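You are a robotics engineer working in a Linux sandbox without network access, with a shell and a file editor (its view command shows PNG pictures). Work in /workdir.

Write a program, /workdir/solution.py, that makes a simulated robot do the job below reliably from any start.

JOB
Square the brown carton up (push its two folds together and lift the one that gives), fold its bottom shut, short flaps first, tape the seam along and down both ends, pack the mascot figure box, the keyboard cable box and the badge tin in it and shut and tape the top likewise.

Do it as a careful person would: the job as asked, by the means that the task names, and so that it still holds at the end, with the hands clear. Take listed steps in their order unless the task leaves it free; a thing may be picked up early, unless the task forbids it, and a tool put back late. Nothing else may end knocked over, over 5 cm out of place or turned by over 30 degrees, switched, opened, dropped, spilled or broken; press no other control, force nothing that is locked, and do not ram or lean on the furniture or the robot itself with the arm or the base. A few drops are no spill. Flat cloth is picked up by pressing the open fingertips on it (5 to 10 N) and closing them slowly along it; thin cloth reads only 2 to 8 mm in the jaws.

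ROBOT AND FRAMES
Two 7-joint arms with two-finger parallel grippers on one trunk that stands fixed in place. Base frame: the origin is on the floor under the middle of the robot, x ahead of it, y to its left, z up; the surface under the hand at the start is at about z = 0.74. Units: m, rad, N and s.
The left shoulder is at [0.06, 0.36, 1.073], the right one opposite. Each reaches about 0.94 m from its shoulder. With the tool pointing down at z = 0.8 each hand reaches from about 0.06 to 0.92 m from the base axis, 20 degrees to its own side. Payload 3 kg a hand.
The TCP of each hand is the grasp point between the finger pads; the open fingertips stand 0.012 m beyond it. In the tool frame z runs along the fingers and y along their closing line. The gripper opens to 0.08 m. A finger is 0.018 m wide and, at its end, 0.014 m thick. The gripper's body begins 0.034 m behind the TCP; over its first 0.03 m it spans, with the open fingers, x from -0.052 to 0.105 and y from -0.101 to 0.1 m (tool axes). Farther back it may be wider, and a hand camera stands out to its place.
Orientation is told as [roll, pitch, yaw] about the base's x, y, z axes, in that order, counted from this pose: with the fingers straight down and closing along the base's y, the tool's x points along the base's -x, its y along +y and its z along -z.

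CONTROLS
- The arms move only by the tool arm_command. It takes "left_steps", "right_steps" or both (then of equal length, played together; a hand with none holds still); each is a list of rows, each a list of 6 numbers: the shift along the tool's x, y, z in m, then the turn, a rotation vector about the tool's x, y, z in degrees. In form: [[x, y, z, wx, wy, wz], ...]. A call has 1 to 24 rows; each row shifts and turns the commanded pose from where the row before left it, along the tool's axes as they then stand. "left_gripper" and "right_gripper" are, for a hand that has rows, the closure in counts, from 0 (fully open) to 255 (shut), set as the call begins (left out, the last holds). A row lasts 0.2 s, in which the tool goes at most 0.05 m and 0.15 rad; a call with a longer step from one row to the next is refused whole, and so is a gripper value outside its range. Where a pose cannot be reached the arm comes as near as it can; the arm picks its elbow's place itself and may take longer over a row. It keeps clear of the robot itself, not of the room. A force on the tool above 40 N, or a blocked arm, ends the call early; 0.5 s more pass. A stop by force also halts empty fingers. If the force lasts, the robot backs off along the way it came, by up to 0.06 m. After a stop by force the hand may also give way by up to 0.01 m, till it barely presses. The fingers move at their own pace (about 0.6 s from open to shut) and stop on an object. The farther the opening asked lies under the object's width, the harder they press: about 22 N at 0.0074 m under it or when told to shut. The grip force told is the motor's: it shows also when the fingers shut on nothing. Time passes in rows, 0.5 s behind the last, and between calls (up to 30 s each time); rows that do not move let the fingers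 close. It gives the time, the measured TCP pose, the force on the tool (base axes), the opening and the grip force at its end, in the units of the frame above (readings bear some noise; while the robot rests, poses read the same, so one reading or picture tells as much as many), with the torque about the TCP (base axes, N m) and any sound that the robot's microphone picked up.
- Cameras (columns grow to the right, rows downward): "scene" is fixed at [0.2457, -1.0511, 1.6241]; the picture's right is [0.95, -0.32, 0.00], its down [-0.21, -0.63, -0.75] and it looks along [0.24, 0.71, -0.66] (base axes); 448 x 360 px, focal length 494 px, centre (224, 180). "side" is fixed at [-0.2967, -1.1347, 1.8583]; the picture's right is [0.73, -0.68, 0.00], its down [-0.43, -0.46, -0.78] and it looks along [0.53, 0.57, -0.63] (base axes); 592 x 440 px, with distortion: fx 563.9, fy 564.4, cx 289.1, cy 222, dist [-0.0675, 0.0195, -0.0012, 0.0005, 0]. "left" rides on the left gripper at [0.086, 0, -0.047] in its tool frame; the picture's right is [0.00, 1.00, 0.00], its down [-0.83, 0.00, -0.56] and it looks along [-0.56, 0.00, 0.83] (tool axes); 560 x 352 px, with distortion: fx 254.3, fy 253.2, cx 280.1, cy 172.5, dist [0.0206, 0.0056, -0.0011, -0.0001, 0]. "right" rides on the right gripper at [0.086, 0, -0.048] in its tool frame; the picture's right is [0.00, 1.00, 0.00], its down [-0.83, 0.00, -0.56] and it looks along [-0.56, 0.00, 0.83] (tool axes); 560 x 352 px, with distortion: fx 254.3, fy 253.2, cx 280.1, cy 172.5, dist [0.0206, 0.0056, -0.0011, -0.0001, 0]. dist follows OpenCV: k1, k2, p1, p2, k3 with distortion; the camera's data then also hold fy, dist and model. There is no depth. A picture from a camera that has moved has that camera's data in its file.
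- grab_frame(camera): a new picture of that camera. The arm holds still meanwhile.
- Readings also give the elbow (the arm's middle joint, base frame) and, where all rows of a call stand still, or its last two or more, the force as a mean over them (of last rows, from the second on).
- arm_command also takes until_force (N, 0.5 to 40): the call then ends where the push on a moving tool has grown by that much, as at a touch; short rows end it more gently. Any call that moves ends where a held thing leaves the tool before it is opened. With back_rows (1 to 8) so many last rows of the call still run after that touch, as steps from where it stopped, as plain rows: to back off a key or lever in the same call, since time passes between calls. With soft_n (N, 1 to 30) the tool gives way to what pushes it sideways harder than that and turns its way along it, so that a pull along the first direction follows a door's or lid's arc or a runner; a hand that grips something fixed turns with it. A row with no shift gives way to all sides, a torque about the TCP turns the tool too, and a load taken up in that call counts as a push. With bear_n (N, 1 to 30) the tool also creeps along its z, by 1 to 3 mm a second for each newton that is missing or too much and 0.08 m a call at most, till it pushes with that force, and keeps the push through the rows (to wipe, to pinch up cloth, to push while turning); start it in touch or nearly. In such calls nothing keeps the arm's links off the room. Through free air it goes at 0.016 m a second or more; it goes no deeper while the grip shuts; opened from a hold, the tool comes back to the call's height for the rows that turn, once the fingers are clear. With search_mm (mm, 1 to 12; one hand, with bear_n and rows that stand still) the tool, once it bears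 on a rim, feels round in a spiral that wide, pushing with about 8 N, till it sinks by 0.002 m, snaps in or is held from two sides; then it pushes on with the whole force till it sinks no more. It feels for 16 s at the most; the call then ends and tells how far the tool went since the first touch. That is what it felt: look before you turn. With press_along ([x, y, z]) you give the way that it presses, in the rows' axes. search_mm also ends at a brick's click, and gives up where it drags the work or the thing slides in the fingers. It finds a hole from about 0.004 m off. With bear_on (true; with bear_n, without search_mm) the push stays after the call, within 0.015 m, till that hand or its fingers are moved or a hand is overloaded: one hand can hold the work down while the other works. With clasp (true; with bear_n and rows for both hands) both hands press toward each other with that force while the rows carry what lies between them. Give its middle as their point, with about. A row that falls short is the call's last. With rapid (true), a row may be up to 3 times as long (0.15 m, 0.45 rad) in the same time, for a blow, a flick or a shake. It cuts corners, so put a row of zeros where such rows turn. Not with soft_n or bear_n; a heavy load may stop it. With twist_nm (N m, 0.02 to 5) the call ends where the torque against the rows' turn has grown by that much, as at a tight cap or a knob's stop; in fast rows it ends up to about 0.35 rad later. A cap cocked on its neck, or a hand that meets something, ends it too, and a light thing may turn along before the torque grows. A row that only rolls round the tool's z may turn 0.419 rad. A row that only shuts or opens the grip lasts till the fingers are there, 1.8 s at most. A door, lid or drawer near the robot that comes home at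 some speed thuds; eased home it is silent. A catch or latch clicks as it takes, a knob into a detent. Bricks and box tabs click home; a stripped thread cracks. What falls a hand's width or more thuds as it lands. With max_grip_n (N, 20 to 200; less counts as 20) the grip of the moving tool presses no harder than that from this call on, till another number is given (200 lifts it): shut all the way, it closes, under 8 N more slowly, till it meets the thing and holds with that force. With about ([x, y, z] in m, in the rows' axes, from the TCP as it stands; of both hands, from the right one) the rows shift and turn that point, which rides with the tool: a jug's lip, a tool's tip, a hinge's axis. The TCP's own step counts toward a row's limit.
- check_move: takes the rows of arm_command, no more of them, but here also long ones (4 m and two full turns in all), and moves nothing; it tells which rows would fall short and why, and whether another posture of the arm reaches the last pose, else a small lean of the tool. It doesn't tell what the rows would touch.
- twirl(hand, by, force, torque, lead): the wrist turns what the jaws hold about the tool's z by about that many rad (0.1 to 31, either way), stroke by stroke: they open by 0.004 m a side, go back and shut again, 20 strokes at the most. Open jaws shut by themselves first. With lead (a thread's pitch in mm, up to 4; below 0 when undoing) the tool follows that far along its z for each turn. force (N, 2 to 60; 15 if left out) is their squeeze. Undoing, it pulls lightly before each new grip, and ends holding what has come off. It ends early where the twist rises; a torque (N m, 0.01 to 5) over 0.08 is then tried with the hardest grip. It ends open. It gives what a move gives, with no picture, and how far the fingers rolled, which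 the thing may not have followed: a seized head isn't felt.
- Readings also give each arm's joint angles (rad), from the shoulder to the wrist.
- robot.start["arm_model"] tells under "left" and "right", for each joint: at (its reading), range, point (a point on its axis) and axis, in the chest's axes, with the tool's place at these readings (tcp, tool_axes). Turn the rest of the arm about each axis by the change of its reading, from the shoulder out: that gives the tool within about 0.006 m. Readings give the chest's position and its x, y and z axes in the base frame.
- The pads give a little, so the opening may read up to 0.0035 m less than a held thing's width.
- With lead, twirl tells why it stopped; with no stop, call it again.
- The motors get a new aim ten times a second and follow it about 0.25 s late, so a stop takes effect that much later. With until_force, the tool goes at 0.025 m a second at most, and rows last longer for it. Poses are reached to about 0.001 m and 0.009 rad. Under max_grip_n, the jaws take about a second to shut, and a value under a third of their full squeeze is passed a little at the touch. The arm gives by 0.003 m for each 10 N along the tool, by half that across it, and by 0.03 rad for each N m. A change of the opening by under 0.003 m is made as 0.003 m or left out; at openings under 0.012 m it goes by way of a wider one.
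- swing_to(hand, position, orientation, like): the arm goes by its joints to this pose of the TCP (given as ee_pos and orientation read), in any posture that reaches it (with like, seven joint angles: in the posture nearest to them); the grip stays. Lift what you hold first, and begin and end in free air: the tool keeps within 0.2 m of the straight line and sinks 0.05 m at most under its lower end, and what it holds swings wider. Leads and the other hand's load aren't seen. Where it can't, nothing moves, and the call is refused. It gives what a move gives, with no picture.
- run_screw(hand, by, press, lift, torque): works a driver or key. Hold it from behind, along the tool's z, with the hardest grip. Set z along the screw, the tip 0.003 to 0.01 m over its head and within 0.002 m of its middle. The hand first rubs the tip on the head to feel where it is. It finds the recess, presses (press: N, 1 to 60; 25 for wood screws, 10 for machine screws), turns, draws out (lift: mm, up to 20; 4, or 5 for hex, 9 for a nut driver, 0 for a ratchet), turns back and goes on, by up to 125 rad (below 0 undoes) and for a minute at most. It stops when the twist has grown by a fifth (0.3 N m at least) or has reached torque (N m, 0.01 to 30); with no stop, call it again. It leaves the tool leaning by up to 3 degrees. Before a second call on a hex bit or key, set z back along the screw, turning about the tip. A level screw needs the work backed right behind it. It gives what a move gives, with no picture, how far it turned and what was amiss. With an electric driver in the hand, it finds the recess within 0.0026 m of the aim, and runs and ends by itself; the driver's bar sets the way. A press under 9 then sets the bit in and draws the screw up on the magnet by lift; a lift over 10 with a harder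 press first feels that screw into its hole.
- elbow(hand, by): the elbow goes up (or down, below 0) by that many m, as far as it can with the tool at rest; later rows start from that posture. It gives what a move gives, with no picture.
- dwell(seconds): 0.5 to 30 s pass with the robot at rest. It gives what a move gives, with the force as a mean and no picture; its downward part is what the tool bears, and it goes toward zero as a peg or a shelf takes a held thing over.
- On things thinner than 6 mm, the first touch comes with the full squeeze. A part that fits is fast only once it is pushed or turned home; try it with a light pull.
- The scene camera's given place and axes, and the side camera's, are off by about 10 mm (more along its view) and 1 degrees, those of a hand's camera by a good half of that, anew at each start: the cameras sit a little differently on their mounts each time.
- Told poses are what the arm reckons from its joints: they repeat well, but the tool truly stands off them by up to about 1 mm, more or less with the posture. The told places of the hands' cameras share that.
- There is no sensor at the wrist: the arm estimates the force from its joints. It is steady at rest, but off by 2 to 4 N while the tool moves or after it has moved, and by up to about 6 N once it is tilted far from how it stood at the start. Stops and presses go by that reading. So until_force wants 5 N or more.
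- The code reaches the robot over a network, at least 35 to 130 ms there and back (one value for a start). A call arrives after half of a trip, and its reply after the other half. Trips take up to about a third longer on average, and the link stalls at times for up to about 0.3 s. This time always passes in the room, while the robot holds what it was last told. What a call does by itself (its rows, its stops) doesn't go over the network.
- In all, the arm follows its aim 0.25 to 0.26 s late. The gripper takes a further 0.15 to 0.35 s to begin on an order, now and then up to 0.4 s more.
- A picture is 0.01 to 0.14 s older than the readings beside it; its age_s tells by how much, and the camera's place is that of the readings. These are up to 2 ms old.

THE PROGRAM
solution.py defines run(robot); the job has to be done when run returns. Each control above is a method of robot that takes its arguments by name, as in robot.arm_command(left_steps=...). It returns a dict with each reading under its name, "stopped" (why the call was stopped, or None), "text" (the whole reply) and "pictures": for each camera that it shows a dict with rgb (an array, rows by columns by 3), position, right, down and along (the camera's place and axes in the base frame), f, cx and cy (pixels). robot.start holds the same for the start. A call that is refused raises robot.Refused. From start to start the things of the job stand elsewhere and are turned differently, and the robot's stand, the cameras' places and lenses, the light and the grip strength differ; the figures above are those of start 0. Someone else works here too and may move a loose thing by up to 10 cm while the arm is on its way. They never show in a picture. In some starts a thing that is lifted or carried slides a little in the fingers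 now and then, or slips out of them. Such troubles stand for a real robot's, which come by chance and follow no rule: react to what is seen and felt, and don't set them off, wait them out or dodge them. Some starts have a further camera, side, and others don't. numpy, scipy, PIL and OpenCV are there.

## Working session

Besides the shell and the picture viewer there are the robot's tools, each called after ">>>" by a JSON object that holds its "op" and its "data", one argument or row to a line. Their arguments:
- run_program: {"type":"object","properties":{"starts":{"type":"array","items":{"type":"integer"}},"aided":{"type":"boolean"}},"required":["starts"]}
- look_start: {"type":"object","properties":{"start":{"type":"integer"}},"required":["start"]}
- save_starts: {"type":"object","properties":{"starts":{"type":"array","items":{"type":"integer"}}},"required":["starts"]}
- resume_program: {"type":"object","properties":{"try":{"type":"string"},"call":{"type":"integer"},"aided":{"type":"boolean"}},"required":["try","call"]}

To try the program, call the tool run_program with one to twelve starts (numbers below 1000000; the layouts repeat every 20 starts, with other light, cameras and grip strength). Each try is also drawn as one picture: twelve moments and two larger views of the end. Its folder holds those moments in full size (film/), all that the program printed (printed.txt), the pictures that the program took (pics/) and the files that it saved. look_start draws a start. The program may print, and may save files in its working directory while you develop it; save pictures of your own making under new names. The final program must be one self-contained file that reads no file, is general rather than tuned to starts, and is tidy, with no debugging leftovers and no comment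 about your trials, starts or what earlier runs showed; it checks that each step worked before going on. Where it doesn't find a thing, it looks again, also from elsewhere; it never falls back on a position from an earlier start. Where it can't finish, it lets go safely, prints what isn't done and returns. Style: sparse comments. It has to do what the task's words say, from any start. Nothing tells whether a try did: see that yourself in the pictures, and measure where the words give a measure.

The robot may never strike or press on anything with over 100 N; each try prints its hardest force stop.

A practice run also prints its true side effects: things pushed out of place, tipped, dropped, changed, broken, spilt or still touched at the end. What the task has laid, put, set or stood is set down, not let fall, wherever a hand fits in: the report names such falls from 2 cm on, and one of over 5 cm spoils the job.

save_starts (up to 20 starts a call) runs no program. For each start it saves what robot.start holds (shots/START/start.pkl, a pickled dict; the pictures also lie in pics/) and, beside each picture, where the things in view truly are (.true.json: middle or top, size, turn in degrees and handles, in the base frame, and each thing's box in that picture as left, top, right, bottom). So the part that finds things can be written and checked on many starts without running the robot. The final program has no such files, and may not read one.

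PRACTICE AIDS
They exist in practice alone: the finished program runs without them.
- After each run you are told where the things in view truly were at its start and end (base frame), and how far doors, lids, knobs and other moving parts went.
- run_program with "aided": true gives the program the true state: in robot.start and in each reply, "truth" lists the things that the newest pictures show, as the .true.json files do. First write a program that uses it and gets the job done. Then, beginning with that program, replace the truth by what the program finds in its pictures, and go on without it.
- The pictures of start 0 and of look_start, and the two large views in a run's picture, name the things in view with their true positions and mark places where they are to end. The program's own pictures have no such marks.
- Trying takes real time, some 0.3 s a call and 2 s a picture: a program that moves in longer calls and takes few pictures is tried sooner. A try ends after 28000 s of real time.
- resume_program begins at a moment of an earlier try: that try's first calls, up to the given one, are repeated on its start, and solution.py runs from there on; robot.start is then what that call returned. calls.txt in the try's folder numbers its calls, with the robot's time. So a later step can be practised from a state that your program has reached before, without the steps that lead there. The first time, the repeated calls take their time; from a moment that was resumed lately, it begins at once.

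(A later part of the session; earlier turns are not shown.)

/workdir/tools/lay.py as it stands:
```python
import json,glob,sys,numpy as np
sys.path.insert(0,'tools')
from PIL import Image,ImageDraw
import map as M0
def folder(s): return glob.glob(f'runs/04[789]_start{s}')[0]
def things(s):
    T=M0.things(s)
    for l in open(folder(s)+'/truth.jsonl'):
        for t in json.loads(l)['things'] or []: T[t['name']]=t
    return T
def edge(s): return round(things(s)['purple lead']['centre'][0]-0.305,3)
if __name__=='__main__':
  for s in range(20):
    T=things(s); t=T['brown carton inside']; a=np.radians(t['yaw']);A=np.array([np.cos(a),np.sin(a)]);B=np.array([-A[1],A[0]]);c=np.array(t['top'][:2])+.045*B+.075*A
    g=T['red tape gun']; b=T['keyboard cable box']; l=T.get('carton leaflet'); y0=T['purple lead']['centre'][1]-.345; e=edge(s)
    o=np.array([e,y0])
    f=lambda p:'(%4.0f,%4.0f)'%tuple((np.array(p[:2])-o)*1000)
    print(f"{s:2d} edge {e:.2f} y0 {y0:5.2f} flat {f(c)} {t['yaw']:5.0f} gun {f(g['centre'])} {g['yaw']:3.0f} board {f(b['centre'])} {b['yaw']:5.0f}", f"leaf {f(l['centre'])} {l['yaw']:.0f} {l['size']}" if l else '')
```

```bash
cd /workdir && cat tools/corner.py tools/g.sh tools/w.sh tools/mm.sh; cat tools/emu.py; ls tools; ls runs | tail -15; python3 tools/corner.py 074 | head -70
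```

```text
import re,glob,sys,numpy as np
t=np.array([np.cos(np.radians(123)),np.sin(np.radians(123)),0])
A=lambda s:np.array(s.split(),float)
for d in sorted(glob.glob('runs/'+sys.argv[1]+'*')):
    row=''
    for l in open(d+'/notes.txt'):
        F=re.search(r'F\[.*?\]\[(.*?)\]',l); F=A(F[1]); w=l.split()
        if w[1]=='HOLD' and w[2]=='2': F0=F; hold=re.findall(r'\[(.*?)\]',l)[:2]; row=f"{d[-2:]} {w[0]:>3} h{A(hold[0])[[0,1]]} t{A(hold[1])[[0,2]]}" if 'None' not in l else 'none'
        if w[1]=='roll':
            k,lag=map(A,re.findall(r'\[(.*?)\]',l)[:2]); dF=F-F0
            if k[0]>-130 and k[1]!=-30: row+=f" |{k[0]:.0f} {lag@t:.1f},{lag[2]:.1f} {dF@t:.0f},{dF[2]:.0f}"
        if w[1]=='STOP' and row: row+=' STOP'
        if w[1]=='parted': print(re.sub(r'\s+',' ',row.replace('[ ','['))); row=''
        if w[1]=='TROUBLE' and '|' in row: print(re.sub(r'\s+',' ',row)); row=''
#!/bin/bash
# g.sh run pattern [cols]: matching notes, without forces/truth unless cols given
for d in runs/$1*; do echo "== $d"; grep -E "$2" $d/notes.txt | { if [ -z "$3" ]; then sed -e 's/ | t=.*//'; else sed -e 's/ q\[.*//' | cut -c1-$3; fi; } | sed -e 's/  */ /g' -e 's/\[ /[/g' -e 's/\. / /g' -e 's/\.\]/]/g' | cut -c1-${3:-130}; done
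#!/bin/bash
# w.sh run from to: notes between two calls, with right joints
awk -v a=$2 -v b=$3 '$1>=a && $1<=b && $2!="share" && $2!="ring"' runs/$1*/notes.txt | sed -e 's/ | t=[0-9]* F\[[^]]*\]/ F/' -e 's/ C\[\([^]]*\)\] \([-0-9.]*\).* q\[[^]]*\]/ C\2 q/' -e 's/  */ /g' -e 's/\[ /[/g' -e 's/\. / /g' -e 's/\.\]/]/g' -e 's/rip[rip, ]*rip/R/' -e 's/; the commanded[^[]*//' -e 's/hand out of reach, approached as far as the arm can//' | cut -c1-${4:-150}
#!/bin/bash
# mm.sh starts...: mock on two cores, flags merged (V=0 hides the plans)
cd /workdir; a=(); b=(); i=0; for s in "$@"; do if ((i++%2)); then b+=($s); else a+=($s); fi; done
export OMP_NUM_THREADS=1 OPENBLAS_NUM_THREADS=1
J=0 python3 tools/mock.py ${M:-exp/m2.py} ${a[@]} > /tmp/a 2>&1 & J=1 python3 tools/mock.py ${M:-exp/m2.py} ${b[@]} > /tmp/b 2>&1; wait; cat /tmp/a /tmp/b | cut -c1-300
python3 - <<'P'
import pickle,re
F={}
for j in (0,1):
    for k,v in pickle.load(open(f'/tmp/flags{j}.pkl','rb')).items(): F.setdefault(k,[]).extend(v)
for k,v in sorted(F.items()):
    w=min(v); print(k,sorted({x[1] for x in v}),f'{w[0]:.3f} S{w[1]}',re.sub(r' +',' ',w[2]).replace('[ ','['))
P
exec(open('tools/env.py').read())
def spinv(ax,a):
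    K=np.array([[0,-ax[2],ax[1]],[ax[2],0,-ax[0]],[-ax[1],ax[0],0]]); return np.eye(3)+np.sin(a)[:,None,None]*K+(1-np.cos(a))[:,None,None]*(K@K)
def jacv(A,q):
    n=len(q); R=np.tile(np.eye(3),(n,1,1)); t=np.zeros((n,3)); P=[];W=[]
    for i in range(7):
        p=R@A.pt[i]+t; W.append(R@A.ax[i]); P.append(p); R=R@spinv(A.ax[i],q[:,i]-A.at[i]); t=p-R@A.pt[i]
    tcp=R@A.tcp+t; W=np.stack(W,1); P=np.stack(P,1)
    return np.concatenate([np.cross(W,tcp[:,None]-P),W],2).transpose(0,2,1),tcp,R@A.R,P
def dense(poses,step=.03,ang=.1):
    out=[poses[0]]
    for a,b in zip(poses,poses[1:]):
        out+=between(a,b,max(1,int(np.ceil(max(np.linalg.norm(b[0]-a[0])/step,Rotation.from_matrix(a[1].T@b[1]).magnitude()/ang)))))
    return out
def follow(A,q,poses):
    q=np.atleast_2d(q).copy(); Q=[];PP=[];E=[]
    for p,R in poses:
        for it in range(5):
            J,tcp,Rq,P=jacv(A,q); e=np.concatenate([p-tcp,Rotation.from_matrix(R@Rq.transpose(0,2,1)).as_rotvec()],1)
            Ji=J.transpose(0,2,1)@np.linalg.inv(J@J.transpose(0,2,1)+1e-5*np.eye(6)); dq=(Ji@e[...,None])[...,0]
            push=np.maximum(0,A.lo+.3-q)-np.maximum(0,q-A.hi+.3); push[:,3]=0
            if it>=2 and (it==4 or not push.any()) and np.abs(e).max()<1e-3: break
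            if it<3:
                nl=push-(Ji@(J@push[...,None]))[...,0]; dq+=nl*np.minimum(.6,.05/(np.linalg.norm(nl,axis=1,keepdims=True)+1e-9))
            q+=dq*np.minimum(1,.3/(np.abs(dq).max(1,keepdims=True)+1e-9))
        Q.append(q.copy()); PP.append(np.concatenate([P,tcp[:,None]],1)); E.append(np.linalg.norm(e,axis=1))
    return np.stack(Q,1),np.stack(PP,1),np.stack(E,1)
def margins(A,Q,E):
    m=np.minimum(Q-A.lo,A.hi-Q); m[...,3]=np.minimum(m[...,3]*3,Q[...,3]-.6)
    return np.where(E.max(1)<.004,m.min((1,2)),-9),m.min(1).argmin(1)+1
def hold(roller,f,phi,ug,beta,cam):
    u,v=-cos(phi)*Z-sin(phi)*f,sin(phi)*Z-cos(phi)*f; w=np.cross(u,v)
    return roller+(ug-.1415)*u+.033*v,frame(sin(beta)*u-cos(beta)*w,y=v*cam)
def tpath(b,end,ug,beta,cam,d=1):
    K=[(-.16,.05,-20),(-.14,-.055,-44),(-.116,-.055,-44),(-.116,0,-40),(-.105,.01,-25),(-.07,.01,-10),(.04,.01,15),(.1,.01,40),(.116,0,52),(.116,-.078,52),(.116,-.078,36),(.15,-.07,36),(.15,.04,15)]
    return dense([hold(b.at(s*d,0,RIM[end]+.006+h),b.u*d,f,ug,beta,cam) for s,h,f in K])
def balls(A,q):
    """sphere centres (n,k,3) and radii of an arm"""
    J,tcp,R,P=jacv(A,q); z=R[:,:,2]; out=[];rad=[]
    def seg(a,b,r,n):
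        for k in np.linspace(0,1,n): out.append(a+(b-a)*k); rad.append(r)
    seg(P[:,1],P[:,2],.07,5); seg(P[:,3],P[:,3],.075,1); a5=J[:,3:,4]; seg(P[:,3],P[:,4]-.25*a5,.065,3); seg(P[:,4]-.2*a5,P[:,4],.06,4)
    a6=J[:,3:,5]; seg(P[:,4]-.04*a6,P[:,4]+.05*a6,.055,2)
    seg(tcp-.26*z,tcp-.13*z,.05,4); seg(tcp-.067*z-.075*R[:,:,1],tcp-.067*z+.075*R[:,:,1],.036,5); seg(tcp-.058*z+.09*R[:,:,0],tcp,.022,1)
    return np.stack(out,1),np.array(rad)
def between_arms(ql,qr):
    a,ra=balls(ARM['left'],ql); b,rb=balls(ARM['right'],qr)
    d=np.linalg.norm(a[:,:,None]-b[:,None],axis=3)-ra[:,None]-rb
    return d.min((1,2))
def to_body(A,q):
    a,r=balls(A,q); a,r=a[:,8:],r[8:]; d=[]
    for c,rr,top in (((.06,.36),.075,1.1),((.06,-.36),.075,1.1),((-.18,0),.025,1.7)):
        d.append(np.hypot(np.hypot(a[...,0]-c[0],a[...,1]-c[1]),np.maximum(a[...,2]-top,0))-rr-r)
    return np.min(d,0).min(1)
EASY=vec(0,0,0,2.2,0,1,0)
def natural(A,pose,via=()):
    p,R,_=A.fk(EASY); Q,PP,E=follow(A,EASY,dense([(p,R),*via,pose])); return Q[:,-1]
at.py
ba0.py
base.py
clear.py
corner.py
crop.py
data.py
e1.py
e2.py
e3.py
ed.py
emu.py
env.py
evbox.py
g.sh
g0.py
g1.py
geo.py
homes.json
homes.py
ik1.py
ik2.py
last.py
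lay.py
map.py
mm.sh
mock.py
mont.py
moves.py
n.sh
penv.py
plan0.py
q.sh
r11.py
reach.py
reach10.py
reach2.py
reach3.py
reach4.py
reach5.py
reach6.py
reach7.py
reach8.py
reach9.py
res.sh
sc1.py
sc10.py
sc11.py
sc12.py
sc13.py
sc14.py
sc2.py
sc3.py
sc4.py
sc5.py
sc6.py
sc7.py
sc8.py
sc9.py
w.sh
073_start22
073_start27
073_start30
073_start35
073_start36
074_start20
074_start21
074_start23
074_start24
074_start25
074_start26
074_start28
074_start29
074_start31
074_start35
20 164 h[25.5 -0.2] t[27.9 1.1] |-114 -3.3,-0.1 -8,-2 |-106 0.1,0.0 -2,5 |-50 0.0,1.0 -1,7 |30 0.2,0.6 0,9
20 239 h[25.4 0.5] t[26.9 1.3] |-114 -3.0,0.4 -7,-2 |-106 -0.1,0.3 -0,6 |-50 0.9,1.5 1,7 |30 -0.3,1.6 2,8
20 607 h[25.5 -0.1] t[27.4 0.7] |-114 -3.5,1.0 -2,1 |-106 -0.4,0.5 2,4 |-50 0.3,1.0 1,11 |30 -0.5,1.2 1,8
20 682 h[25. 0.3] t[26.4 1.4] |-114 -3.2,0.1 -6,-1 |-106 -0.4,0.3 -1,2 |-50 -0.3,1.0 -1,9 |30 -0.3,1.0 -2,8
21 138 h[26.3 0.7] t[27.4 0.7] |-114 -4.5,-0.2 -9,-1 |-106 0.4,0.8 3,3 |-50 1.2,1.3 -1,8 |30 0.6,0.9 0,8
21 213 h[26.3 0.3] t[27. 1.2] |-114 -5.0,-0.1 -11,-1 |-106 0.2,0.6 -0,1 |-50 0.4,1.4 -2,5 |30 1.3,0.9 -2,7
21 455 h[26.5 -0.1] t[26.2 0.6] |-114 -5.0,-0.2 -9,1 |-106 0.1,0.6 1,4 |-50 -0.2,1.5 -1,7 |30 0.8,1.2 -1,10
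21 530 h[26.4 0.9] t[26.9 1.2] |-114 -5.1,-0.0 -11,-1 |-106 0.3,0.4 -3,2 |-50 0.2,1.0 -3,5 |30 0.4,0.9 -3,5
23 138 h[25.1 -0.3] t[27. 1.3] |-114 -3.7,0.4 -9,-1 |-106 -0.2,-0.0 0,4 |-50 0.6,0.9 -2,8 |30 -0.4,0.7 -2,9
23 213 h[25. -0.2] t[26.1 1.2] |-114 -3.5,0.8 -8,-2 |-106 -0.1,0.1 -3,2 |-50 0.0,0.9 -2,5 |30 -0.0,0.7 -3,4
23 455 h[24.8 0.2] t[26.4 1.6] |-114 -4.0,0.2 -7,-1 |-106 0.2,-0.3 -1,6 |-50 0.5,0.5 -1,8 |30 0.2,0.3 -2,9
24 151 h[28.5 2.6] t[26.7 2.4] |-114 -3.7,-0.1 -7,-1 |-106 -4.8,3.6 -10,7 STOP
24 199 h[28.8 3. ] t[27.2 1.9] |-114 -4.0,0.3 -6,-1 |-106 -4.5,3.6 -9,8 STOP
24 247 h[28.3 2.4] t[27.1 1.7] |-114 -3.0,0.5 -6,-2 |-106 -0.4,1.2 -1,5 |-50 0.9,2.4 -3,6 |30 0.7,2.2 -2,7
24 327 h[28.6 2.8] t[27.4 2.4] |-114 -2.5,0.2 -7,-1 |-106 -4.0,3.3 -11,8 STOP
24 375 h[28.6 2.7] t[26.7 2.5] |-114 -3.3,-0.0 -9,0 |-106 -3.6,4.1 -11,9 STOP
25 169 h[27.3 -0.7] t[26.2 0.4] |-114 -3.7,1.0 -9,-1 |-106 -0.2,0.9 -2,4 |-50 -0.5,1.8 -2,8 |30 -0.5,1.3 -3,7
25 244 h[27.1 -1.1] t[26.5 0.5] |-114 -3.3,1.1 -11,-1 |-106 -0.7,0.6 -3,4 |-50 -1.3,1.4 -2,6 |30 -1.0,1.3 -2,7
25 471 h[26.9 -1.4] t[26.4 -0.2] |-114 -3.7,0.4 -9,-1 |-106 -0.4,0.8 -1,1 |-50 -0.1,1.3 -2,5 |30 -0.1,1.6 -1,6
25 560 h[27. -1.1] t[26.3 -0.2] |-114 -3.7,0.6 -8,-1 |-106 -0.2,0.4 -1,4 |-50 0.4,1.6 0,7 |30 0.6,1.4 0,6
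26 138 h[26.7 -0.3] t[25.5 -0.3] |-114 -3.5,0.4 -4,-3 |-106 -0.3,0.7 -1,5 |-50 -0.9,2.0 0,6 |30 -0.7,1.9 -2,7
26 213 h[26.7 -0. ] t[26.4 0.7] |-114 -3.2,-0.2 -6,-1 |-106 -4.3,2.4 -8,4 |-50 -4.2,0.3 -9,0
26 261 h[27.7 0.1] t[27.3 0.3] |-114 -3.4,0.5 -6,-1 |-106 -0.4,0.8 -1,4 |-50 -0.7,1.8 -1,6 |30 -0.3,1.8 -2,5
26 531 h[27.4 -0.2] t[26.8 -0.5] |-114 -3.8,0.8 -4,-1 |-106 -0.6,1.1 -1,4 |-50 -1.1,2.2 -1,5 |30 -1.1,2.0 -1,6
26 606 h[27. -0.3] t[25.7 0.1] |-114 -3.5,0.0 -6,0 |-106 -5.3,2.9 -9,8 STOP
26 654 h[27.8 -0.3] t[26.2 0.1] |-114 -3.1,0.2 -8,-1 |-106 -3.9,0.9 -8,3 |-50 -4.0,0.6 -9,1
26 702 h[27.1 -0.2] t[25.6 0.5] |-114 -2.7,0.5 -7,0 |-106 -4.4,2.9 -8,6 |-50 -5.0,1.5 -9,2
26 750 h[26.9 -0.3] t[26.6 0.6] |-114 -2.9,-0.0 -5,-2 |-106 -4.4,3.1 -7,4 |-50 -5.0,1.2 -12,0
28 138 h[27.5 0. ] t[26.1 0.3] |-114 -2.8,0.6 -6,0 |-106 -0.6,1.0 2,7 |-50 -1.2,1.2 0,10 |30 -0.7,0.7 1,12
28 213 h[26.8 0.3] t[25.8 0.7] |-114 -3.2,0.5 -5,1 |-106 -0.7,1.5 -2,7 |-50 -0.9,1.9 0,9 |30 -0.6,1.5 -1,8
28 440 h[26.8 -0.2] t[25.6 0.7] |-114 -3.1,0.4 -4,0 |-106 -0.8,1.0 -2,5 |-50 -0.0,1.8 -1,8 |30 -0.4,1.6 -2,8
28 515 h[32.1 0.2] t[30. 1.1] |-114 -2.4,-0.1 -4,1 |-106 -3.6,2.8 -10,7 STOP
28 563 h[33. -0.1] t[31. 0.5] |-114 -3.0,-0.1 -7,0 |-106 -0.2,-0.0 -2,3 |-50 -0.1,1.2 -2,7 |30 -0.1,1.0 -2,7
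29 138 h[26.2 1. ] t[27.2 1.6] |-114 -2.7,0.4 -7,-1 |-106 0.2,0.8 -1,4 |-50 0.8,1.6 0,7 |30 -0.2,1.3 0,7
29 213 h[25.9 1.1] t[25.6 1. ] |-114 -2.8,0.3 -6,-1 |-106 -0.1,1.7 0,7 |-50 -0.1,2.3 -1,7 |30 0.1,2.0 -1,8
29 455 h[25.9 1.4] t[26.8 1.6] |-114 -2.5,0.4 -5,-2 |-106 -0.0,1.0 -1,4 |-50 0.6,1.6 -1,6 |30 0.1,0.9 -1,7
29 530 h[26. 1.2] t[26.8 1. ] |-114 -2.2,-0.4 -5,-1 |-106 -3.5,3.6 -9,6 STOP
29 578 h[26.1 1.3] t[27.3 1.2] |-114 -2.0,-0.1 -6,-1 |-106 -2.8,3.4 -9,6 STOP
29 626 h[26.3 1.1] t[27.8 1.3] |-114 -1.9,0.4 -6,1 |-106 0.6,1.3 -1,6 |-50 0.0,1.7 -1,8 |30 0.2,1.5 -1,7
31 164 h[27.3 1.6] t[25.8 1.4] |-114 -4.6,2.2 -11,0 |-106 -0.1,1.9 1,5 |-50 -0.1,2.3 -4,7 |30 -0.2,2.6 -3,7
31 239 h[27.4 1.3] t[26.5 1. ] |-114 -4.6,-0.1 -8,1 |-106 -0.4,1.1 1,5 |-50 0.2,1.4 -1,10 |30 -0.3,1.9 -2,9
31 499 h[27.5 1.1] t[26.9 1.8] |-114 -4.7,0.3 -7,-1 |-106 -0.1,1.0 0,4 |-50 0.3,2.3 -1,7 STOP
31 601 h[27.4 1.5] t[26.2 1.7] |-114 -4.8,1.8 -10,-2 |-106 0.3,1.6 -1,2 |-50 0.8,2.1 -2,5 STOP
35 193 h[27.7 0.9] t[27.1 1.1] |-114 -4.8,0.4 -8,-2 |-106 -0.9,0.6 -2,5 |-50 -0.2,2.1 -1,8 |30 -0.6,2.0 -2,8
35 268 h[27.2 0.4] t[26.4 0.9] |-114 -4.4,0.4 -8,-1 |-106 -0.3,0.9 0,3 |-50 -0.3,2.2 -1,7 |30 -0.9,2.2 -1,7
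35 512 h[28.4 0.7] t[27.8 0.4] |-114 -4.4,0.4 -11,-1 |-106 -0.2,0.7 -1,6 |-50 -0.1,1.8 -1,8 |30 0.6,2.2 -2,9
35 621 h[27.7 0.5] t[27.1 0.7] |-114 -4.5,1.0 -9,0 |-106 -0.6,1.1 -1,9 |-50 -0.4,1.5 -2,11 |30 -0.2,1.8 -3,10
```

```bash
cd /workdir && cat tools/mock.py exp/m2.py tools/env.py | cut -c1-260; tools/w.sh 074_start31 485 530 170; tools/w.sh 074_start23 515 560 170
```

```text
"""mock.py mainfile starts... : dry run, prints plan and least clearances per step"""
import sys,pickle,inspect; sys.path.insert(0,'tools')
import lay
exec(open('tools/emu.py').read())
np.set_printoptions(precision=2,suppress=True,linewidth=170)
OUT=[];JOB=[]
def note(tag,*a):
    if tag in('home','taping','stand','flip','slide','TROUBLE') and not (OUT and OUT[-1].startswith(tag) and tag in('home','taping')): OUT.append(tag+' '+' '.join(f'({x.x:.2f},{x.y:.2f},{x.yaw:.0f})' if isinstance(x,Place) else f'{x*1e3:.0f}' if isinstance(x,(
def TL():
    T=lay.things(S); e=lay.edge(S); y0=T['purple lead']['centre'][1]-.345; P=lambda t,**k:Place(*t['centre'][:2],t['yaw'],**k)
    t=T['brown carton inside']; l=T.get('carton leaflet'); leaf=P(l) if l else Place(e+.505,y0-.22,-90); f=Place(*t['top'][:2],t['yaw']).moved(.075,.045); f.up='flat'
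    return dict(flat=f,gun=P(T['red tape gun']),tray=P(T['keyboard cable box']),leaf=leaf.moved(0,-.0965),edge=e,**{n:P(T[n],size=sz,base=.006) for n,sz in ITEMS.items()})
Job.shoot=lambda s,*h: [None]*0 if not s.mounts else [None]
mount_errors=lambda v: dict(left=0,right=0); table_tint=lambda v: 0
find_tray=lambda v: TL()['tray']; find_leaflet=lambda v: TL()['leaf']; find_table_edge=lambda v: TL()['edge']
find_flat=lambda v,n,s: n if s<.3 else TL()['flat']
find_gun=lambda v,n,s: n if s<.3 else TL()['gun']
find_item=lambda v,n,s,name,t: n if s<.3 else TL()[name]
find_carton=lambda v,n,s,ways,st: Place(n.x,n.y,n.yaw,up=n.up,flaps=np.repeat(STATES[st],2))
find_hold=lambda *a: (28,vec(0,0,0)); shows_inside=lambda *a: True; TAPED=[0]
def shows_tape(*a): return TAPED[0]
_ls=Job.lay_strip; _tt=Job.turn_for_taping
def lay_strip(s,d): _ls(s,d); TAPED[0]=1
def turn_for_taping(s,m=0):
    if m or s.state=='ajar': TAPED[0]=0
    _tt(s,m)
Job.lay_strip=lay_strip; Job.turn_for_taping=turn_for_taping
check=lambda c,o: None; Arms.holds=lambda *a: True
_init=Job.__init__
def init(s,r): _init(s,r); JOB.append(s)
Job.__init__=init
def stack():
    f=sys._getframe(1); o=[]
    while f:
        if hasattr(Job,f.f_code.co_name) and f.f_code.co_name!='run': o.append(f.f_code.co_name)
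        f=f.f_back
    return o
import os; V=os.environ.get('V'); OFF=len((open('src/base.py').read()+open('src/shapes.py').read()+open('src/view.py').read()+open('src/sight.py').read()).split('\n'))-1
def where():
    f=sys._getframe(1); o=[]
    while f:
        if hasattr(Job,f.f_code.co_name) and f.f_code.co_name!='run' and f.f_code.co_name!='spot' and f.f_code.co_filename=='<string>': o.append(f'{f.f_code.co_name}:{f.f_lineno-OFF}')
        f=f.f_back
    return '<'.join(o[:2])
FLAGS={}
def flag(what,v,more): FLAGS.setdefault(where()+' '+what,[]).append((v,S,more))
class Robot:
    class Refused(Exception): pass
    def __init__(s):
        s.start=pickle.load(open(f'shots/{S}/start.pkl','rb')); s.o={k:v for k,v in s.start.items() if k!='pictures'}; s.o['stopped']=None; s.o['heard']='rip'; s.rows=0; s.calls=0; s.gaps={}; s.q={h:vec(*s.o[h+'_joint angles'])[None] for h in HANDS}; s.lim={};
    def put(s,h,p,R):
        s.o[h+'_ee_pos']=list(p); s.o[h+'_orientation']=list(Rotation.from_matrix(R@DOWN).as_euler('xyz'))
        J=JOB[0]
        if J.edge:
            st=stack(); pts=hand_points((p,R))
            g=[distance(pts,[o]).min() for o in J.solids()]+[pts[:,2].min()-TABLE+.02]; i=int(np.argmin(g)); k=st[0] if st else '?'
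            nm=(['handle','roll','nose','tray','leaf']+[n[:4] for n in J.items]+['table'])[i]
            if not(k in('lay_strip','tape_right_end') and i<3) and (k,nm) not in (('take_gun','handle'),('return_gun','handle')) and not (k=='pick' and nm==list(J.items)[0][:4]) and g[i]<s.gaps.get(k,(1,))[0]: s.gaps[k]=g[i],h[0]+':'+nm+(f'{p.round(2)}{R[2,0]:
    def arm_command(s,**a):
        s.calls+=1; n=max(len(a.get(h+'_steps',[])) for h in HANDS); QQ={}; k=(stack()+['?'])[0]
        for h in HANDS:
            p=vec(*s.o[h+'_ee_pos']); R=Rotation.from_euler('xyz',s.o[h+'_orientation']).as_matrix()@DOWN; path=[]
            for r in a.get(h+'_steps',[]):
                assert np.linalg.norm(r[:3])<=.05 and np.radians(np.linalg.norm(r[3:]))<=.15
                p=p+R@r[:3]; R=R@Rotation.from_rotvec(r[3:],degrees=True).as_matrix(); s.put(h,p,R); path.append((p,R))
            QQ[h]=s.q[h].repeat(n,0)
            if path:
                Q,_,E=follow(ARM[h],s.q[h],path); m,j=margins(ARM[h],Q,E); QQ[h]=Q[0]; s.q[h]=Q[:,-1]
                if m[0]<s.lim.get(k,(9,))[0]: s.lim[k]=m[0],f'{h[0]}q{j[0]}'
                if m[0]<.12: flag(f'{h[0]} q{j[0]}',m[0],f'{Q[0,0]}->{Q[0,-1]} {p}')
                if m[0]<-.5: s.reset(h,p,R)
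                s.o[h+'_joint angles']=list(s.q[h][0])
                g=to_body(ARM[h],Q[0]).min()
                if g<s.near.get(k,(9,))[0]: s.near[k]=g,h[0]+'body'
            if h+'_gripper' in a: s.o[h+'_width']=max(.08*(1-a[h+'_gripper']/255),{'take_gun':.022,'pick':.052}.get(k,0))
        g=between_arms(QQ['left'],QQ['right']).min()
        if g<s.near.get(k,(9,))[0]: s.near[k]=g,'arms'
        if g<0: flag('arms',g,f"{s.q['left'][0]} {s.q['right'][0]}")
        s.rows+=n; return dict(s.o)
    def reset(s,h,p,R,like=EASY):
        q=ARM[h].postures(p,R)
        if len(q): s.q[h]=q[np.linalg.norm(q-like,axis=1).argmin()][None]; s.o[h+'_joint angles']=list(s.q[h][0])
    def elbow(s,hand,by):
        A=ARM[hand]; q=s.q[hand]; p,R,P=A.fk(q[0]); z0=P[3,2]
        for i in range(60):
            J,_,_,P=jacv(A,q); N=np.linalg.svd(J[0])[2][-1]; d=jacv(A,q+.01*N)[3][0,3]-P[0,3]; sg=np.sign(d[2]*by) if i else (np.sign(d[2]*by) if abs(d[2])>3e-4 else np.sign(d[1]*SIDE[hand]))
            if i and sg*N@last<0 and (by>0): break
            if i and by<0: sg=np.sign(N@last)
            last=sg*N; q=follow(A,q+.04*last,[(p,R)])[0][:,0]
            if abs(P[0,3,2]-z0)>=abs(by): break
        s.q[hand]=q; s.o[hand+'_joint angles']=list(q[0]); return dict(s.o)
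    def check_move(s,**a): return {}
    def swing_to(s,hand,position,orientation,like):
        pose=vec(*position),Rotation.from_euler('xyz',orientation).as_matrix()@DOWN; s.put(hand,*pose); q0=s.q[hand]; s.reset(hand,*pose,vec(*like)); s.calls+=4
        Q=q0+np.linspace(0,1,12)[:,None]*(s.q[hand]-q0); tcp=jacv(ARM[hand],Q)[1]; o=s.q['left' if hand=='right' else 'right'].repeat(12,0)
        dev=np.linalg.norm(tcp-np.linspace(tcp[0],tcp[-1],12),axis=1).max(); sink=min(tcp[0,2],tcp[-1,2])-tcp[:,2].min(); g=between_arms(*((Q,o) if hand=='left' else (o,Q))).min()
        if np.linalg.norm(tcp[-1]-pose[0])>.01: dev=9
        if dev>.18 or sink>.045 or g<0: flag('swing '+hand[0],-max(dev-.18,sink-.045,-g),f'dev{dev:.2f} sink{sink:.2f} gap{g:.2f} {q0[0]}->{s.q[hand][0]}')
        if os.environ.get('W') and os.environ['W'] in where(): print(S,where(),hand,s.q[hand][0])
        return dict(s.o)
MOCK=True
import collections
TRUTH=collections.defaultdict(lambda:dict(centre=[0,0,0],yaw=0,tilt=0))
for S in map(int,sys.argv[2:] or range(20)):
    OUT.clear(); JOB.clear(); r=Robot(); run(r)
    if V!='0': print(S,f'{r.rows*.2+r.calls*.65:.0f}s',*OUT,'|',*[f'{k}={g*1e3:.0f}{n}' for k,(g,n) in r.gaps.items() if g<.008],'|',*[f'{k}={g*1e3:.0f}{n}' for k,(g,n) in r.near.items() if g<.015 and n!='arms'])
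pickle.dump(FLAGS,open(f'/tmp/flags{os.environ.get("J",0)}.pkl','wb'))
import pickle, base64
def prepare(J, end):
    J.bring_home(end, (end, 'open')); J.fold_short_flaps(end); J.look_at_box((end, 'shorts'))
    J.fold_long_flaps(end)
def taping(end):
    k = end[0].upper()
    return [('tape' + k, lambda J: (J.crease(end), J.turn(end, (J.taping_spot(end), TAPING_YAW - J.box.yaw), slant=25))),
            ('gun' + k, lambda J: J.fetch_gun(end, 'ajar')), ('lay' + k, lambda J: (J.hold_seam(end), J.lay_strip(end))), ('back' + k, lambda J: J.return_gun(end)),
            ('half' + k, lambda J: (J.turn(end, (J.box, -90), (J.box, TAPING_YAW - J.box.yaw - 90)), pic(J.arms, 'scene'))),
            ('gun2' + k, lambda J: J.fetch_gun(end, 'shut')), ('lay2' + k, lambda J: (J.hold_seam(end), J.lay_strip(end))),
            ('back2' + k, lambda J: (J.return_gun(end), J.look_at_box((end, 'shut')), pic(J.arms, 'scene')))]
def packing(J, name):
    J.arms.travel(right=viewing(J.box.at(-0.24, 0.17, 0.43), J.box.at(-0.05, 0, 0.12), 15)); J.pack(name)
STAGES = [('survey', lambda J: (J.survey(), J.plan_home())), ('square', lambda J: J.square_up()), ('foldB', lambda J: prepare(J, 'bottom')),
          *taping('bottom'), ('flip', lambda J: J.turn_over()), ('home', lambda J: J.bring_home('top', ('top', 'open'))),
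          *[(n[:4], lambda J, n=n: packing(J, n)) for n in ITEMS], ('foldT', lambda J: prepare(J, 'top')), *taping('top')]
def freeze(x):
    if isinstance(x, Place): return ('PLACE', x.x, x.y, x.yaw)
    if isinstance(x, dict): return {k: freeze(v) for k, v in x.items() if k not in ('arms', 'eyes')}
    return type(x)(map(freeze, x)) if type(x) in (list, tuple) else x
def thaw(x):
    if type(x) is tuple and len(x) == 4 and isinstance(x[0], str) and x[0] == 'PLACE': return Place(*x[1:])
    if isinstance(x, dict): return {k: thaw(v) for k, v in x.items()}
    return type(x)(map(thaw, x)) if type(x) in (list, tuple) else x
def run(robot):
    J = Job(robot); JOB.append(J); A = J.arms; names = [n for n, _ in STAGES]; first, last = 0, len(names)
    if 'RESUME' in globals():
        name, A.n, A.aim, job, eyes, truth, _take.k = thaw(pickle.loads(base64.b64decode(RESUME)))
        J.__dict__.update(job); J.eyes.__dict__.update(eyes); TRUTH.update(truth); first = names.index(name)
    else: _take(robot.start); A.n = 0
    if globals().get('UNTIL'): last = names.index(UNTIL) + 1
    try:
        for name, stage in STAGES[first:last]:
            if 'MOCK' not in globals(): pickle.dump(freeze((name, A.n, A.aim, J.__dict__, J.eyes.__dict__, TRUTH, _take.k)), open(f'state_{name}.pkl', 'wb'))
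            stage(J)
    except (Trouble, robot.Refused) as e:
        note('TROUBLE', e); print('TROUBLE', e); pic(A, 'scene', 'side')
import sys,pickle,json,glob; sys.path.insert(0,'tools')
exec(open('src/base.py').read()+open('src/shapes.py').read()+open('src/view.py').read()+open('src/sight.py').read()+open('src/steps.py').read()); Rot=Rotation
exec(open('exp/kin.py').read()); np.set_printoptions(precision=2,suppress=True,linewidth=170)
ST=pickle.load(open('shots/15/start.pkl','rb')); ARM={h:Arm(ST,h) for h in HANDS}
488 HOLD 0 [27 0.3 0 0.6] true [26.2 2.5 1.4] F[0 0 1] C123.0 q [-1.1 0.8 1 2.5 1 -0.5 1.5]
492 HOLD 2 [27.6 0.6 -0 1.2] true [26.4 2.6 0.2] F[2 -0 -7] C123.0 q [-1.5 1.1 1.4 2.3 -0.8 0 -0.1]
493 LATE (0.537,-0.090,123) 0.001 err -2,-1,-0.3 F[2 -0 -7] C123.0 q [-1.5 1.1 1.4 2.3 -0.8 0 -0.1]
498 held [0 -0.1 7.8] F[3 0 -6] C123.0 q [-1.5 1.1 1.4 2.3 -0.8 0 -0.1]
499 HOLD 2 [27.5 1.1 0 0.9] true [26.9 3.1 1.8] F[3 0 -6] C123.0 q [-1.5 1.1 1.4 2.3 -0.8 0 -0.1]
500 roll [-137 -48 -48] snap [-0.2 0.8 -0.4] F[4 1 -4] C123.0 q [-1.4 1.6 1.2 2.2 -0.6 0.2 -0.3]
501 roll [-114 -30 -48] rip [1.6 -4 0.6] F[9 -5 -7] C123.0 q [-1.4 1.5 1.2 2.3 -0.6 0.1 -0.3]
502 roll [-114 -6 -48] R [2.4 -4 0.3] F[8 -5 -7] C123.0 q [-1.4 1.5 1.3 2.3 -0.6 0.1 -0.2]
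504 roll [-106 4.5 -22 ] R [0.1 -0 1 ] F[4 1 -2] C123.0 q [-1.3 0.9 1.3 2.5 -0.6 -0.3 -0.2]
505 roll [-50 3.5 -18 ] R [-0.1 0.3 2.3] F[4 0 1] C123.0 q [-1.2 0.7 1.3 2.6 -0.5 -0.5 -0.1]
507 STOP None ['right row 6 (row 6: joint 6 at its end (1 is at the shoulder); short by 0.008 m and 0.0 rad)'] F[4 0 2] C123.0 q [-1.1 0.8 1.4 2.7 -0.1 -0.6 -0.4]
513 HOLD 0 [27.3 0.1 0 0.9] true [26.7 1.8 1.9] F[2 0 -4] C123.0 q [-1.1 0.6 1.1 2.6 1 -0.4 1.7]
515 laid [-32.6 -27.7 36.9] F[3 0 -4] C123.0 q [-1.1 0.8 1 2.5 0.8 -0.5 1.7]
519 SPOT tape gun (0.572,-0.422,11) err 2,-3,-0.3 F[1 1 -1] C123.0 q [-1 -0.1 0.9 2.6 1 0.2 1.9]
520 TROUBLE right  F[1 2 -1] C123.0 q [-0.4 -0.4 0 2.4 -0 1.1 -0.7]
529 SPOT carton (0.537,-0.089,122) err -1,-0,-0.9 F[1 1 -1] C123.0 q [0.2 -0.2 0 2.1 0 1.2 -1.2]
529 taping (0.533,-0.091,123) 0.033 0.037 F[1 1 -1] C123.0 q [0.2 -0.2 0 2.1 0 1.2 -1.2]
529 tape 1.000 0.997 F[1 1 -1] C123.0 q [0.2 -0.2 0 2.1 0 1.2 -1.2]
529 taping (0.533,-0.091,123) 0.033 0.037 F[1 1 -1] C123.0 q [0.2 -0.2 0 2.1 0 1.2 -1.2]
515 SPOT tape gun (0.559,-0.465,6) err 3,-1,-0.2 F[3 -2 1] C-57.0 q [-0.7 -0.1 0.6 2.6 0.9 0.2 2 ]
519 HOLD 0 [24.6 0.7 -0 -1.1] true [26.7 3.6 2.1] F[2 -2 1] C-57.0 q [-1.2 0.8 1 2.5 0.9 -0.5 1.6]
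521 STOP None ['right row 11 (row 11: joint 6 at its end (1 is at the shoulder); short by 0.009 m and 0.105 rad)'] F[4 -1 -4] C-57.0 q [-1.5 0.4 1.2 2.7 0 -0.6 1.4]
523 HOLD 0 [25.8 0.6 -0 -1.1] true [27.7 3.3 2.4] F[3 2 -4] C-57.0 q [-1 0.4 0.9 2.6 0.9 -0.2 1.9]
525 laid [-36.5 -19.7 36.2] F[1 0 -3] C-57.0 q [-1.1 0.8 0.9 2.5 0.8 -0.5 1.8]
529 SPOT tape gun (0.557,-0.464,6) err 3,-1,0.6 F[4 0 0] C-57.0 q [-1 -0.1 0.8 2.6 0.9 0.2 2 ]
530 TROUBLE right  F[3 -0 1] C-57.0 q [-0.4 -0.4 0 2.4 0 1.1 -0.7]
536 SPOT carton (0.500,-0.139,123) err 0,1,-0.4 F[2 1 0] C-57.0 q [0.1 -0.3 0 2.3 0 1.2 -1.3]
536 taping (0.498,-0.143,123) 0.038 0.041 F[2 1 0] C-57.0 q [0.1 -0.3 0 2.3 0 1.2 -1.3]
536 tape 0.567 0.117 F[2 1 0] C-57.0 q [0.1 -0.3 0 2.3 0 1.2 -1.3]
536 taping (0.498,-0.143,123) 0.038 0.041 F[2 1 0] C-57.0 q [0.1 -0.3 0 2.3 0 1.2 -1.3]
541 SPOT tape gun (0.557,-0.464,6) err 3,-0,0.7 F[3 -2 1] C-57.0 q [-0.7 -0.1 0.6 2.6 0.9 0.2 2 ]
545 HOLD 0 [24.8 -0.4 -0 -1 ] true [26.8 3 1.1] F[4 -2 1] C-57.0 q [-1.2 0.8 1 2.5 0.9 -0.5 1.6]
547 STOP None ['right row 11 (row 11: joint 6 at its end (1 is at the shoulder); short by 0.008 m and 0.105 rad)'] F[2 0 -3] C-57.0 q [-1.5 0.4 1.2 2.7 0 -0.6 1.3]
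549 HOLD 0 [25 0.1 -0 -1 ] true [27.1 3 1.3] F[2 1 -2] C-57.0 q [-1 0.4 0.9 2.6 1.1 -0.2 1.7]
551 laid [-37.4 -18.8 36.3] F[2 -2 -1] C-57.0 q [-1.1 0.7 0.9 2.5 0.8 -0.5 1.7]
555 SPOT tape gun (0.558,-0.463,6) err 3,-1,0.6 F[3 -1 -1] C-57.0 q [-0.9 -0.1 0.8 2.6 1 0.2 2 ]
556 TROUBLE right  F[3 -2 2] C-57.0 q [-0.4 -0.4 -0 2.4 -0 1.1 -0.7]
```

```bash
cd /workdir && for d in runs/074* runs/073*; do echo -n "${d: -11} "; grep -E "SPOT tape gun|HOLD 0" $d/notes.txt | head -2 | sed -E 's/^[0-9]+ (SPOT tape gun (\([^)]*\)))?.* q\[[^]]*\]/\2/' | tr -s ' ' | tr '\n' ' '; grep -E " roll \[ *30" $d/notes.txt | head -1 | sed -E 's/.* q\[[^]]*\]//' | tr -s ' '; done; cat exp/kin.py | cut -c1-220; python3 - <<'P'
exec(open('/workdir/tools/emu.py').read())
A=ARM['right']; print(A.lo,A.hi)
import lay
for s in range(20):
    t=lay.things(s)['red tape gun']; print(s,t['centre'][:2],t['yaw'],round(lay.edge(s),2),end=' | ')
P
```

```text
074_start20 (0.536,-0.526,10) [-0.4 -0. 0.1 2.6 0.9 0.3 1.7]  [-0.4 0.4 0.1 2.4 1.9 0.2 0.8]  [-0.3 -0.4 0.3 2.7 1.8 0.8 -1.7]
074_start21 (0.618,-0.410,13) [ 0.6 0.1 -0.7 2.5 0.9 0.2 2. ]  [ 0.5 0.6 -0.5 2.2 1.9 0.3 1.2]  [ 0.9 -0.3 -0.5 2.5 2.1 0.3 -2. ]
074_start23 (0.557,-0.465,6) [-0.8 -0.1 0.6 2.6 1. 0.2 2. ]  [-0.4 0.5 0.2 2.3 2.3 0.1 0.6]  [-0.2 -0.4 0.4 2.7 2. 0.6 -1.8]
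074_start24 (0.434,-0.454,5) [-0.6 -0.4 0.4 3. 1.2 0.3 1.7]  [-0.5 0.3 0.2 2.6 2.6 0.2 0.2]  [-0.4 -0.5 0.7 2.7 2.1 0.7 -1.6]
074_start25 (0.470,-0.485,4) [-0.6 -0.3 0.4 2.8 1.1 0.3 1.8]  [-0.4 0.3 0.1 2.5 2.4 0.2 0.4]  [-0.3 -0.5 0.6 2.7 2. 0.7 -1.7]
074_start26 (0.614,-0.530,9) [ 0.4 0.2 -0.7 2.4 1. 0.3 1.8]  [ 0.2 0.6 -0.5 2.2 1.7 0.4 1.2]  [ 0.6 -0.3 -0.4 2.6 1.9 0.4 -1.9]
074_start28 (0.515,-0.496,-0) [-0.6 -0.1 0.3 2.7 1. 0.2 1.9]  [-0.3 0.4 0.1 2.4 2.4 0.1 0.5]  [-0.1 -0.4 0.3 2.7 1.9 0.6 -1.7]
074_start29 (0.533,-0.535,3) [-0.5 -0.1 0.2 2.7 1. 0.2 1.8]  [-0.5 0.5 0.2 2.3 2.1 0.1 0.7]  [-0.4 -0.5 0.4 2.7 1.9 0.8 -1.7]
074_start31 (0.569,-0.416,11) [-0.7 -0.1 0.7 2.6 0.9 0.2 2. ]  [-1.1 0.8 1. 2.5 1. -0.5 1.5]  [-1.3 0.4 1.6 2.6 -0.4 -0.5 0.2]
074_start35 (0.437,-0.504,-2) [-0.7 -0.4 0.4 3. 1.2 0.3 1.8]  [-0.5 0.3 0.1 2.6 2.5 0.2 0.3]  [-0.4 -0.5 0.5 2.7 1.9 0.8 -1.7]
073_start20 (0.536,-0.527,10) [-0.5 -0. 0.1 2.6 0.9 0.3 1.8]  [-0.6 0.5 0.3 2.3 1.9 0.1 0.7]  [-0.5 -0.5 0.4 2.7 1.8 0.9 -1.7]
073_start22 (0.442,-0.419,17) [-0.5 -0.5 0.4 3. 1.2 0.4 1.7]  [-0.4 0.3 0.2 2.6 2.4 0.2 0.3]  [-0.4 -0.5 0.7 2.7 2.1 0.7 -1.7]
073_start27 (0.528,-0.544,17) [-0.5 -0. 0. 2.6 0.9 0.4 1.6]  [-0.6 0.5 0.2 2.4 1.6 0.2 0.8]  [-0.4 -0.5 0.5 2.7 1.9 0.8 -1.7]
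073_start30 (0.563,-0.376,10) [-1. -0.1 1. 2.7 1.1 0.2 2. ]  [-0.9 0.8 0.9 2.6 0.8 -0.6 1.8]  [-1.7 0.4 1.9 2.8 -0.6 -0.5 0.4]
073_start35 (0.428,-0.512,3) [-0.7 -0.4 0.4 3. 1.2 0.3 1.8]  [-0.6 0.3 0.2 2.6 2.3 0.2 0.3]  [-0.5 -0.5 0.6 2.7 1.9 0.8 -1.7]
073_start36 (0.485,-0.363,15) [-0.4 -0.3 0.5 2.9 1.2 0.2 1.8]  [-0.1 0.3 0.1 2.5 2.5 0.2 0.3]  [-0.1 -0.2 0.5 2.4 2.2 0.5 -1.9]
def spin(axis, ang):
    return Rot.from_rotvec(np.asarray(ang)[..., None] * axis).as_matrix()
def turn_between(w, u, v):
    return np.arctan2(np.cross(u, v) @ w, (u * v).sum(-1) - (u @ w) * (v @ w))
def two_turns(w1, w2, u, v, sign):
    """Angles about w1 and w2 that take u to v (w2 first)."""
    k, n = w1 @ w2, np.cross(w1, w2)
    a = (k * (u @ w2) - v @ w1) / (k * k - 1); b = (k * (v @ w1) - u @ w2) / (k * k - 1)
    g = ((u * u).sum(-1) - a * a - b * b - 2 * a * b * k) / (n @ n)
    m = a[:, None] * w1 + b[:, None] * w2 + sign * np.sqrt(np.abs(g))[:, None] * n
    return turn_between(w1, m, v), turn_between(w2, u, m), g >= 0
class Arm:
    def __init__(s, start, hand):
        m = start['arm_model'][hand]
        C = np.array(start['chest axes'], float).T; o = np.array(start['chest position'], float)
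        s.at = np.array(m['at']); s.lo, s.hi = np.array(m['range']).T
        s.pt = np.array(m['point']) @ C.T + o
        s.ax = np.array([unit(C @ a) for a in np.array(m['axis'])])
        s.tcp = C @ m['tcp'] + o
        s.R = Rot.from_matrix(C @ np.array(m['tool_axes']).T).as_matrix()
    def fk(s, q):
        R, t, pts = np.eye(3), np.zeros(3), []
        for i, d in enumerate(q - s.at):
            pts.append(R @ s.pt[i] + t)
            R = R @ spin(s.ax[i], d)
            t = pts[-1] - R @ s.pt[i]
        return R @ s.tcp + t, R @ s.R, np.array(pts)
    def margin(s, q): return np.minimum(q - s.lo, s.hi - q)
    def postures(s, p, R, n=230):
        """All joint solutions within the limits, sampled over the last joint."""
        ax, S, E, W, F = s.ax, s.pt[1], s.pt[3], s.pt[5], s.pt[6]
        d7 = np.linspace(s.lo[6], s.hi[6], n) - s.at[6]
        Rt = R @ s.R.T
        G = Rt @ spin(ax[6], -d7)
        Wn = p + Rt @ (F - s.tcp) + G @ (W - F)
        u, v = (x - ax[3] * (x @ ax[3]) for x in (W - E, S - E))
        c = (u @ u + v @ v - ((Wn - S) ** 2).sum(-1)) / (2 * np.linalg.norm(u) * np.linalg.norm(v))
        mid = turn_between(ax[3], u, v)
        d4 = mid + np.sign(-mid) * np.arccos(np.clip(c, -1, 1))
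        R4 = spin(ax[3], d4); out = []
        for s1 in (1, -1):
            d5, d6, ok = two_turns(ax[4], ax[5], np.einsum('nji,nj->ni', G, S - Wn), (S - E) @ R4 + E - W, s1)
            M = G @ (R4 @ spin(ax[4], d5) @ spin(ax[5], d6)).transpose(0, 2, 1)
            for s2 in (1, -1):
                d1, d2, ok2 = two_turns(ax[0], ax[1], np.tile(ax[2], (n, 1)), M @ ax[2], s2)
                N = (spin(ax[0], d1) @ spin(ax[1], d2)).transpose(0, 2, 1) @ M
                d3 = turn_between(ax[2], np.tile(ax[3], (n, 1)), N @ ax[3])
                q = np.column_stack([d1, d2, d3, d4, d5, d6, d7]) + s.at
                mid7 = (s.lo + s.hi) / 2
                q = (q - mid7 + np.pi) % (2 * np.pi) - np.pi + mid7
                out.append(q[ok & ok2 & (np.abs(c) <= 1) & (s.margin(q).min(1) >= 0)])
        return np.vstack(out)
    def route(s, poses, q0=None, jump=0.45):
        """The joint path along the poses that keeps farthest from the limits."""
        Q, back = [], []
        for k, (p, R) in enumerate(poses):
            q = s.postures(p, R)
            if not len(q): return -1 + k / len(poses), None
            m = s.margin(q).min(1)
            if k == 0: score = m if q0 is None else np.where(np.abs(q - q0).max(1) < jump, m, -9)
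            else:
                D = np.abs(q[:, None] - Q[-1][None]).max(2)
                c = np.where(D < jump, score[None] - 0.01 * D, -9); back.append(c.argmax(1)); score = np.minimum(c.max(1), m)
            if score.max() < -1: return -1 + k / len(poses), None
            Q.append(q)
        i = score.argmax(); best = score[i]; path = [Q[-1][i]]
        for q, b in zip(Q[-2::-1], back[::-1]): i = b[i]; path.append(q[i])
        return best, np.array(path[::-1])
[-2.86 -1.73 -2.86  0.1  -2.86 -0.58 -3.65] [2.86 1.73 2.86 3.04 2.86 3.12 2.08]
0 [0.535, -0.525] 10.0 0.35 | 1 [0.616, -0.411] 13.0 0.4 | 2 [0.434, -0.409] 17.0 0.25 | 3 [0.556, -0.464] 6.0 0.35 | 4 [0.43, -0.448] 7.0 0.25 | 5 [0.47, -0.485] 4.0 0.25 | 6 [0.609, -0.524] 9.0 0.4 | 7 [0.525, -0.541] 18.0 0.3 | 8 [0.513, -0.494] 0.0 0.3 | 9 [0.526, -0.525] 4.0 0.3 | 10 [0.56, -0.375] 10.0 0.35 | 11 [0.566, -0.414] 11.0 0.4 | 12 [0.43, -0.527] 8.0 0.25 | 13 [0.547, -0.426] 9.0 0.35 | 14 [0.616, -0.475] 7.0 0.4 | 15 [0.43, -0.49] -1.0 0.25 | 16 [0.484, -0.36] 15.0 0.3 | 17 [0.554, -0.497] 1.0 0.35 | 18 [0.529, -0.403] 8.0 0.35 | 19 [0.533, -0.457] 10.0 0.35 | 
```

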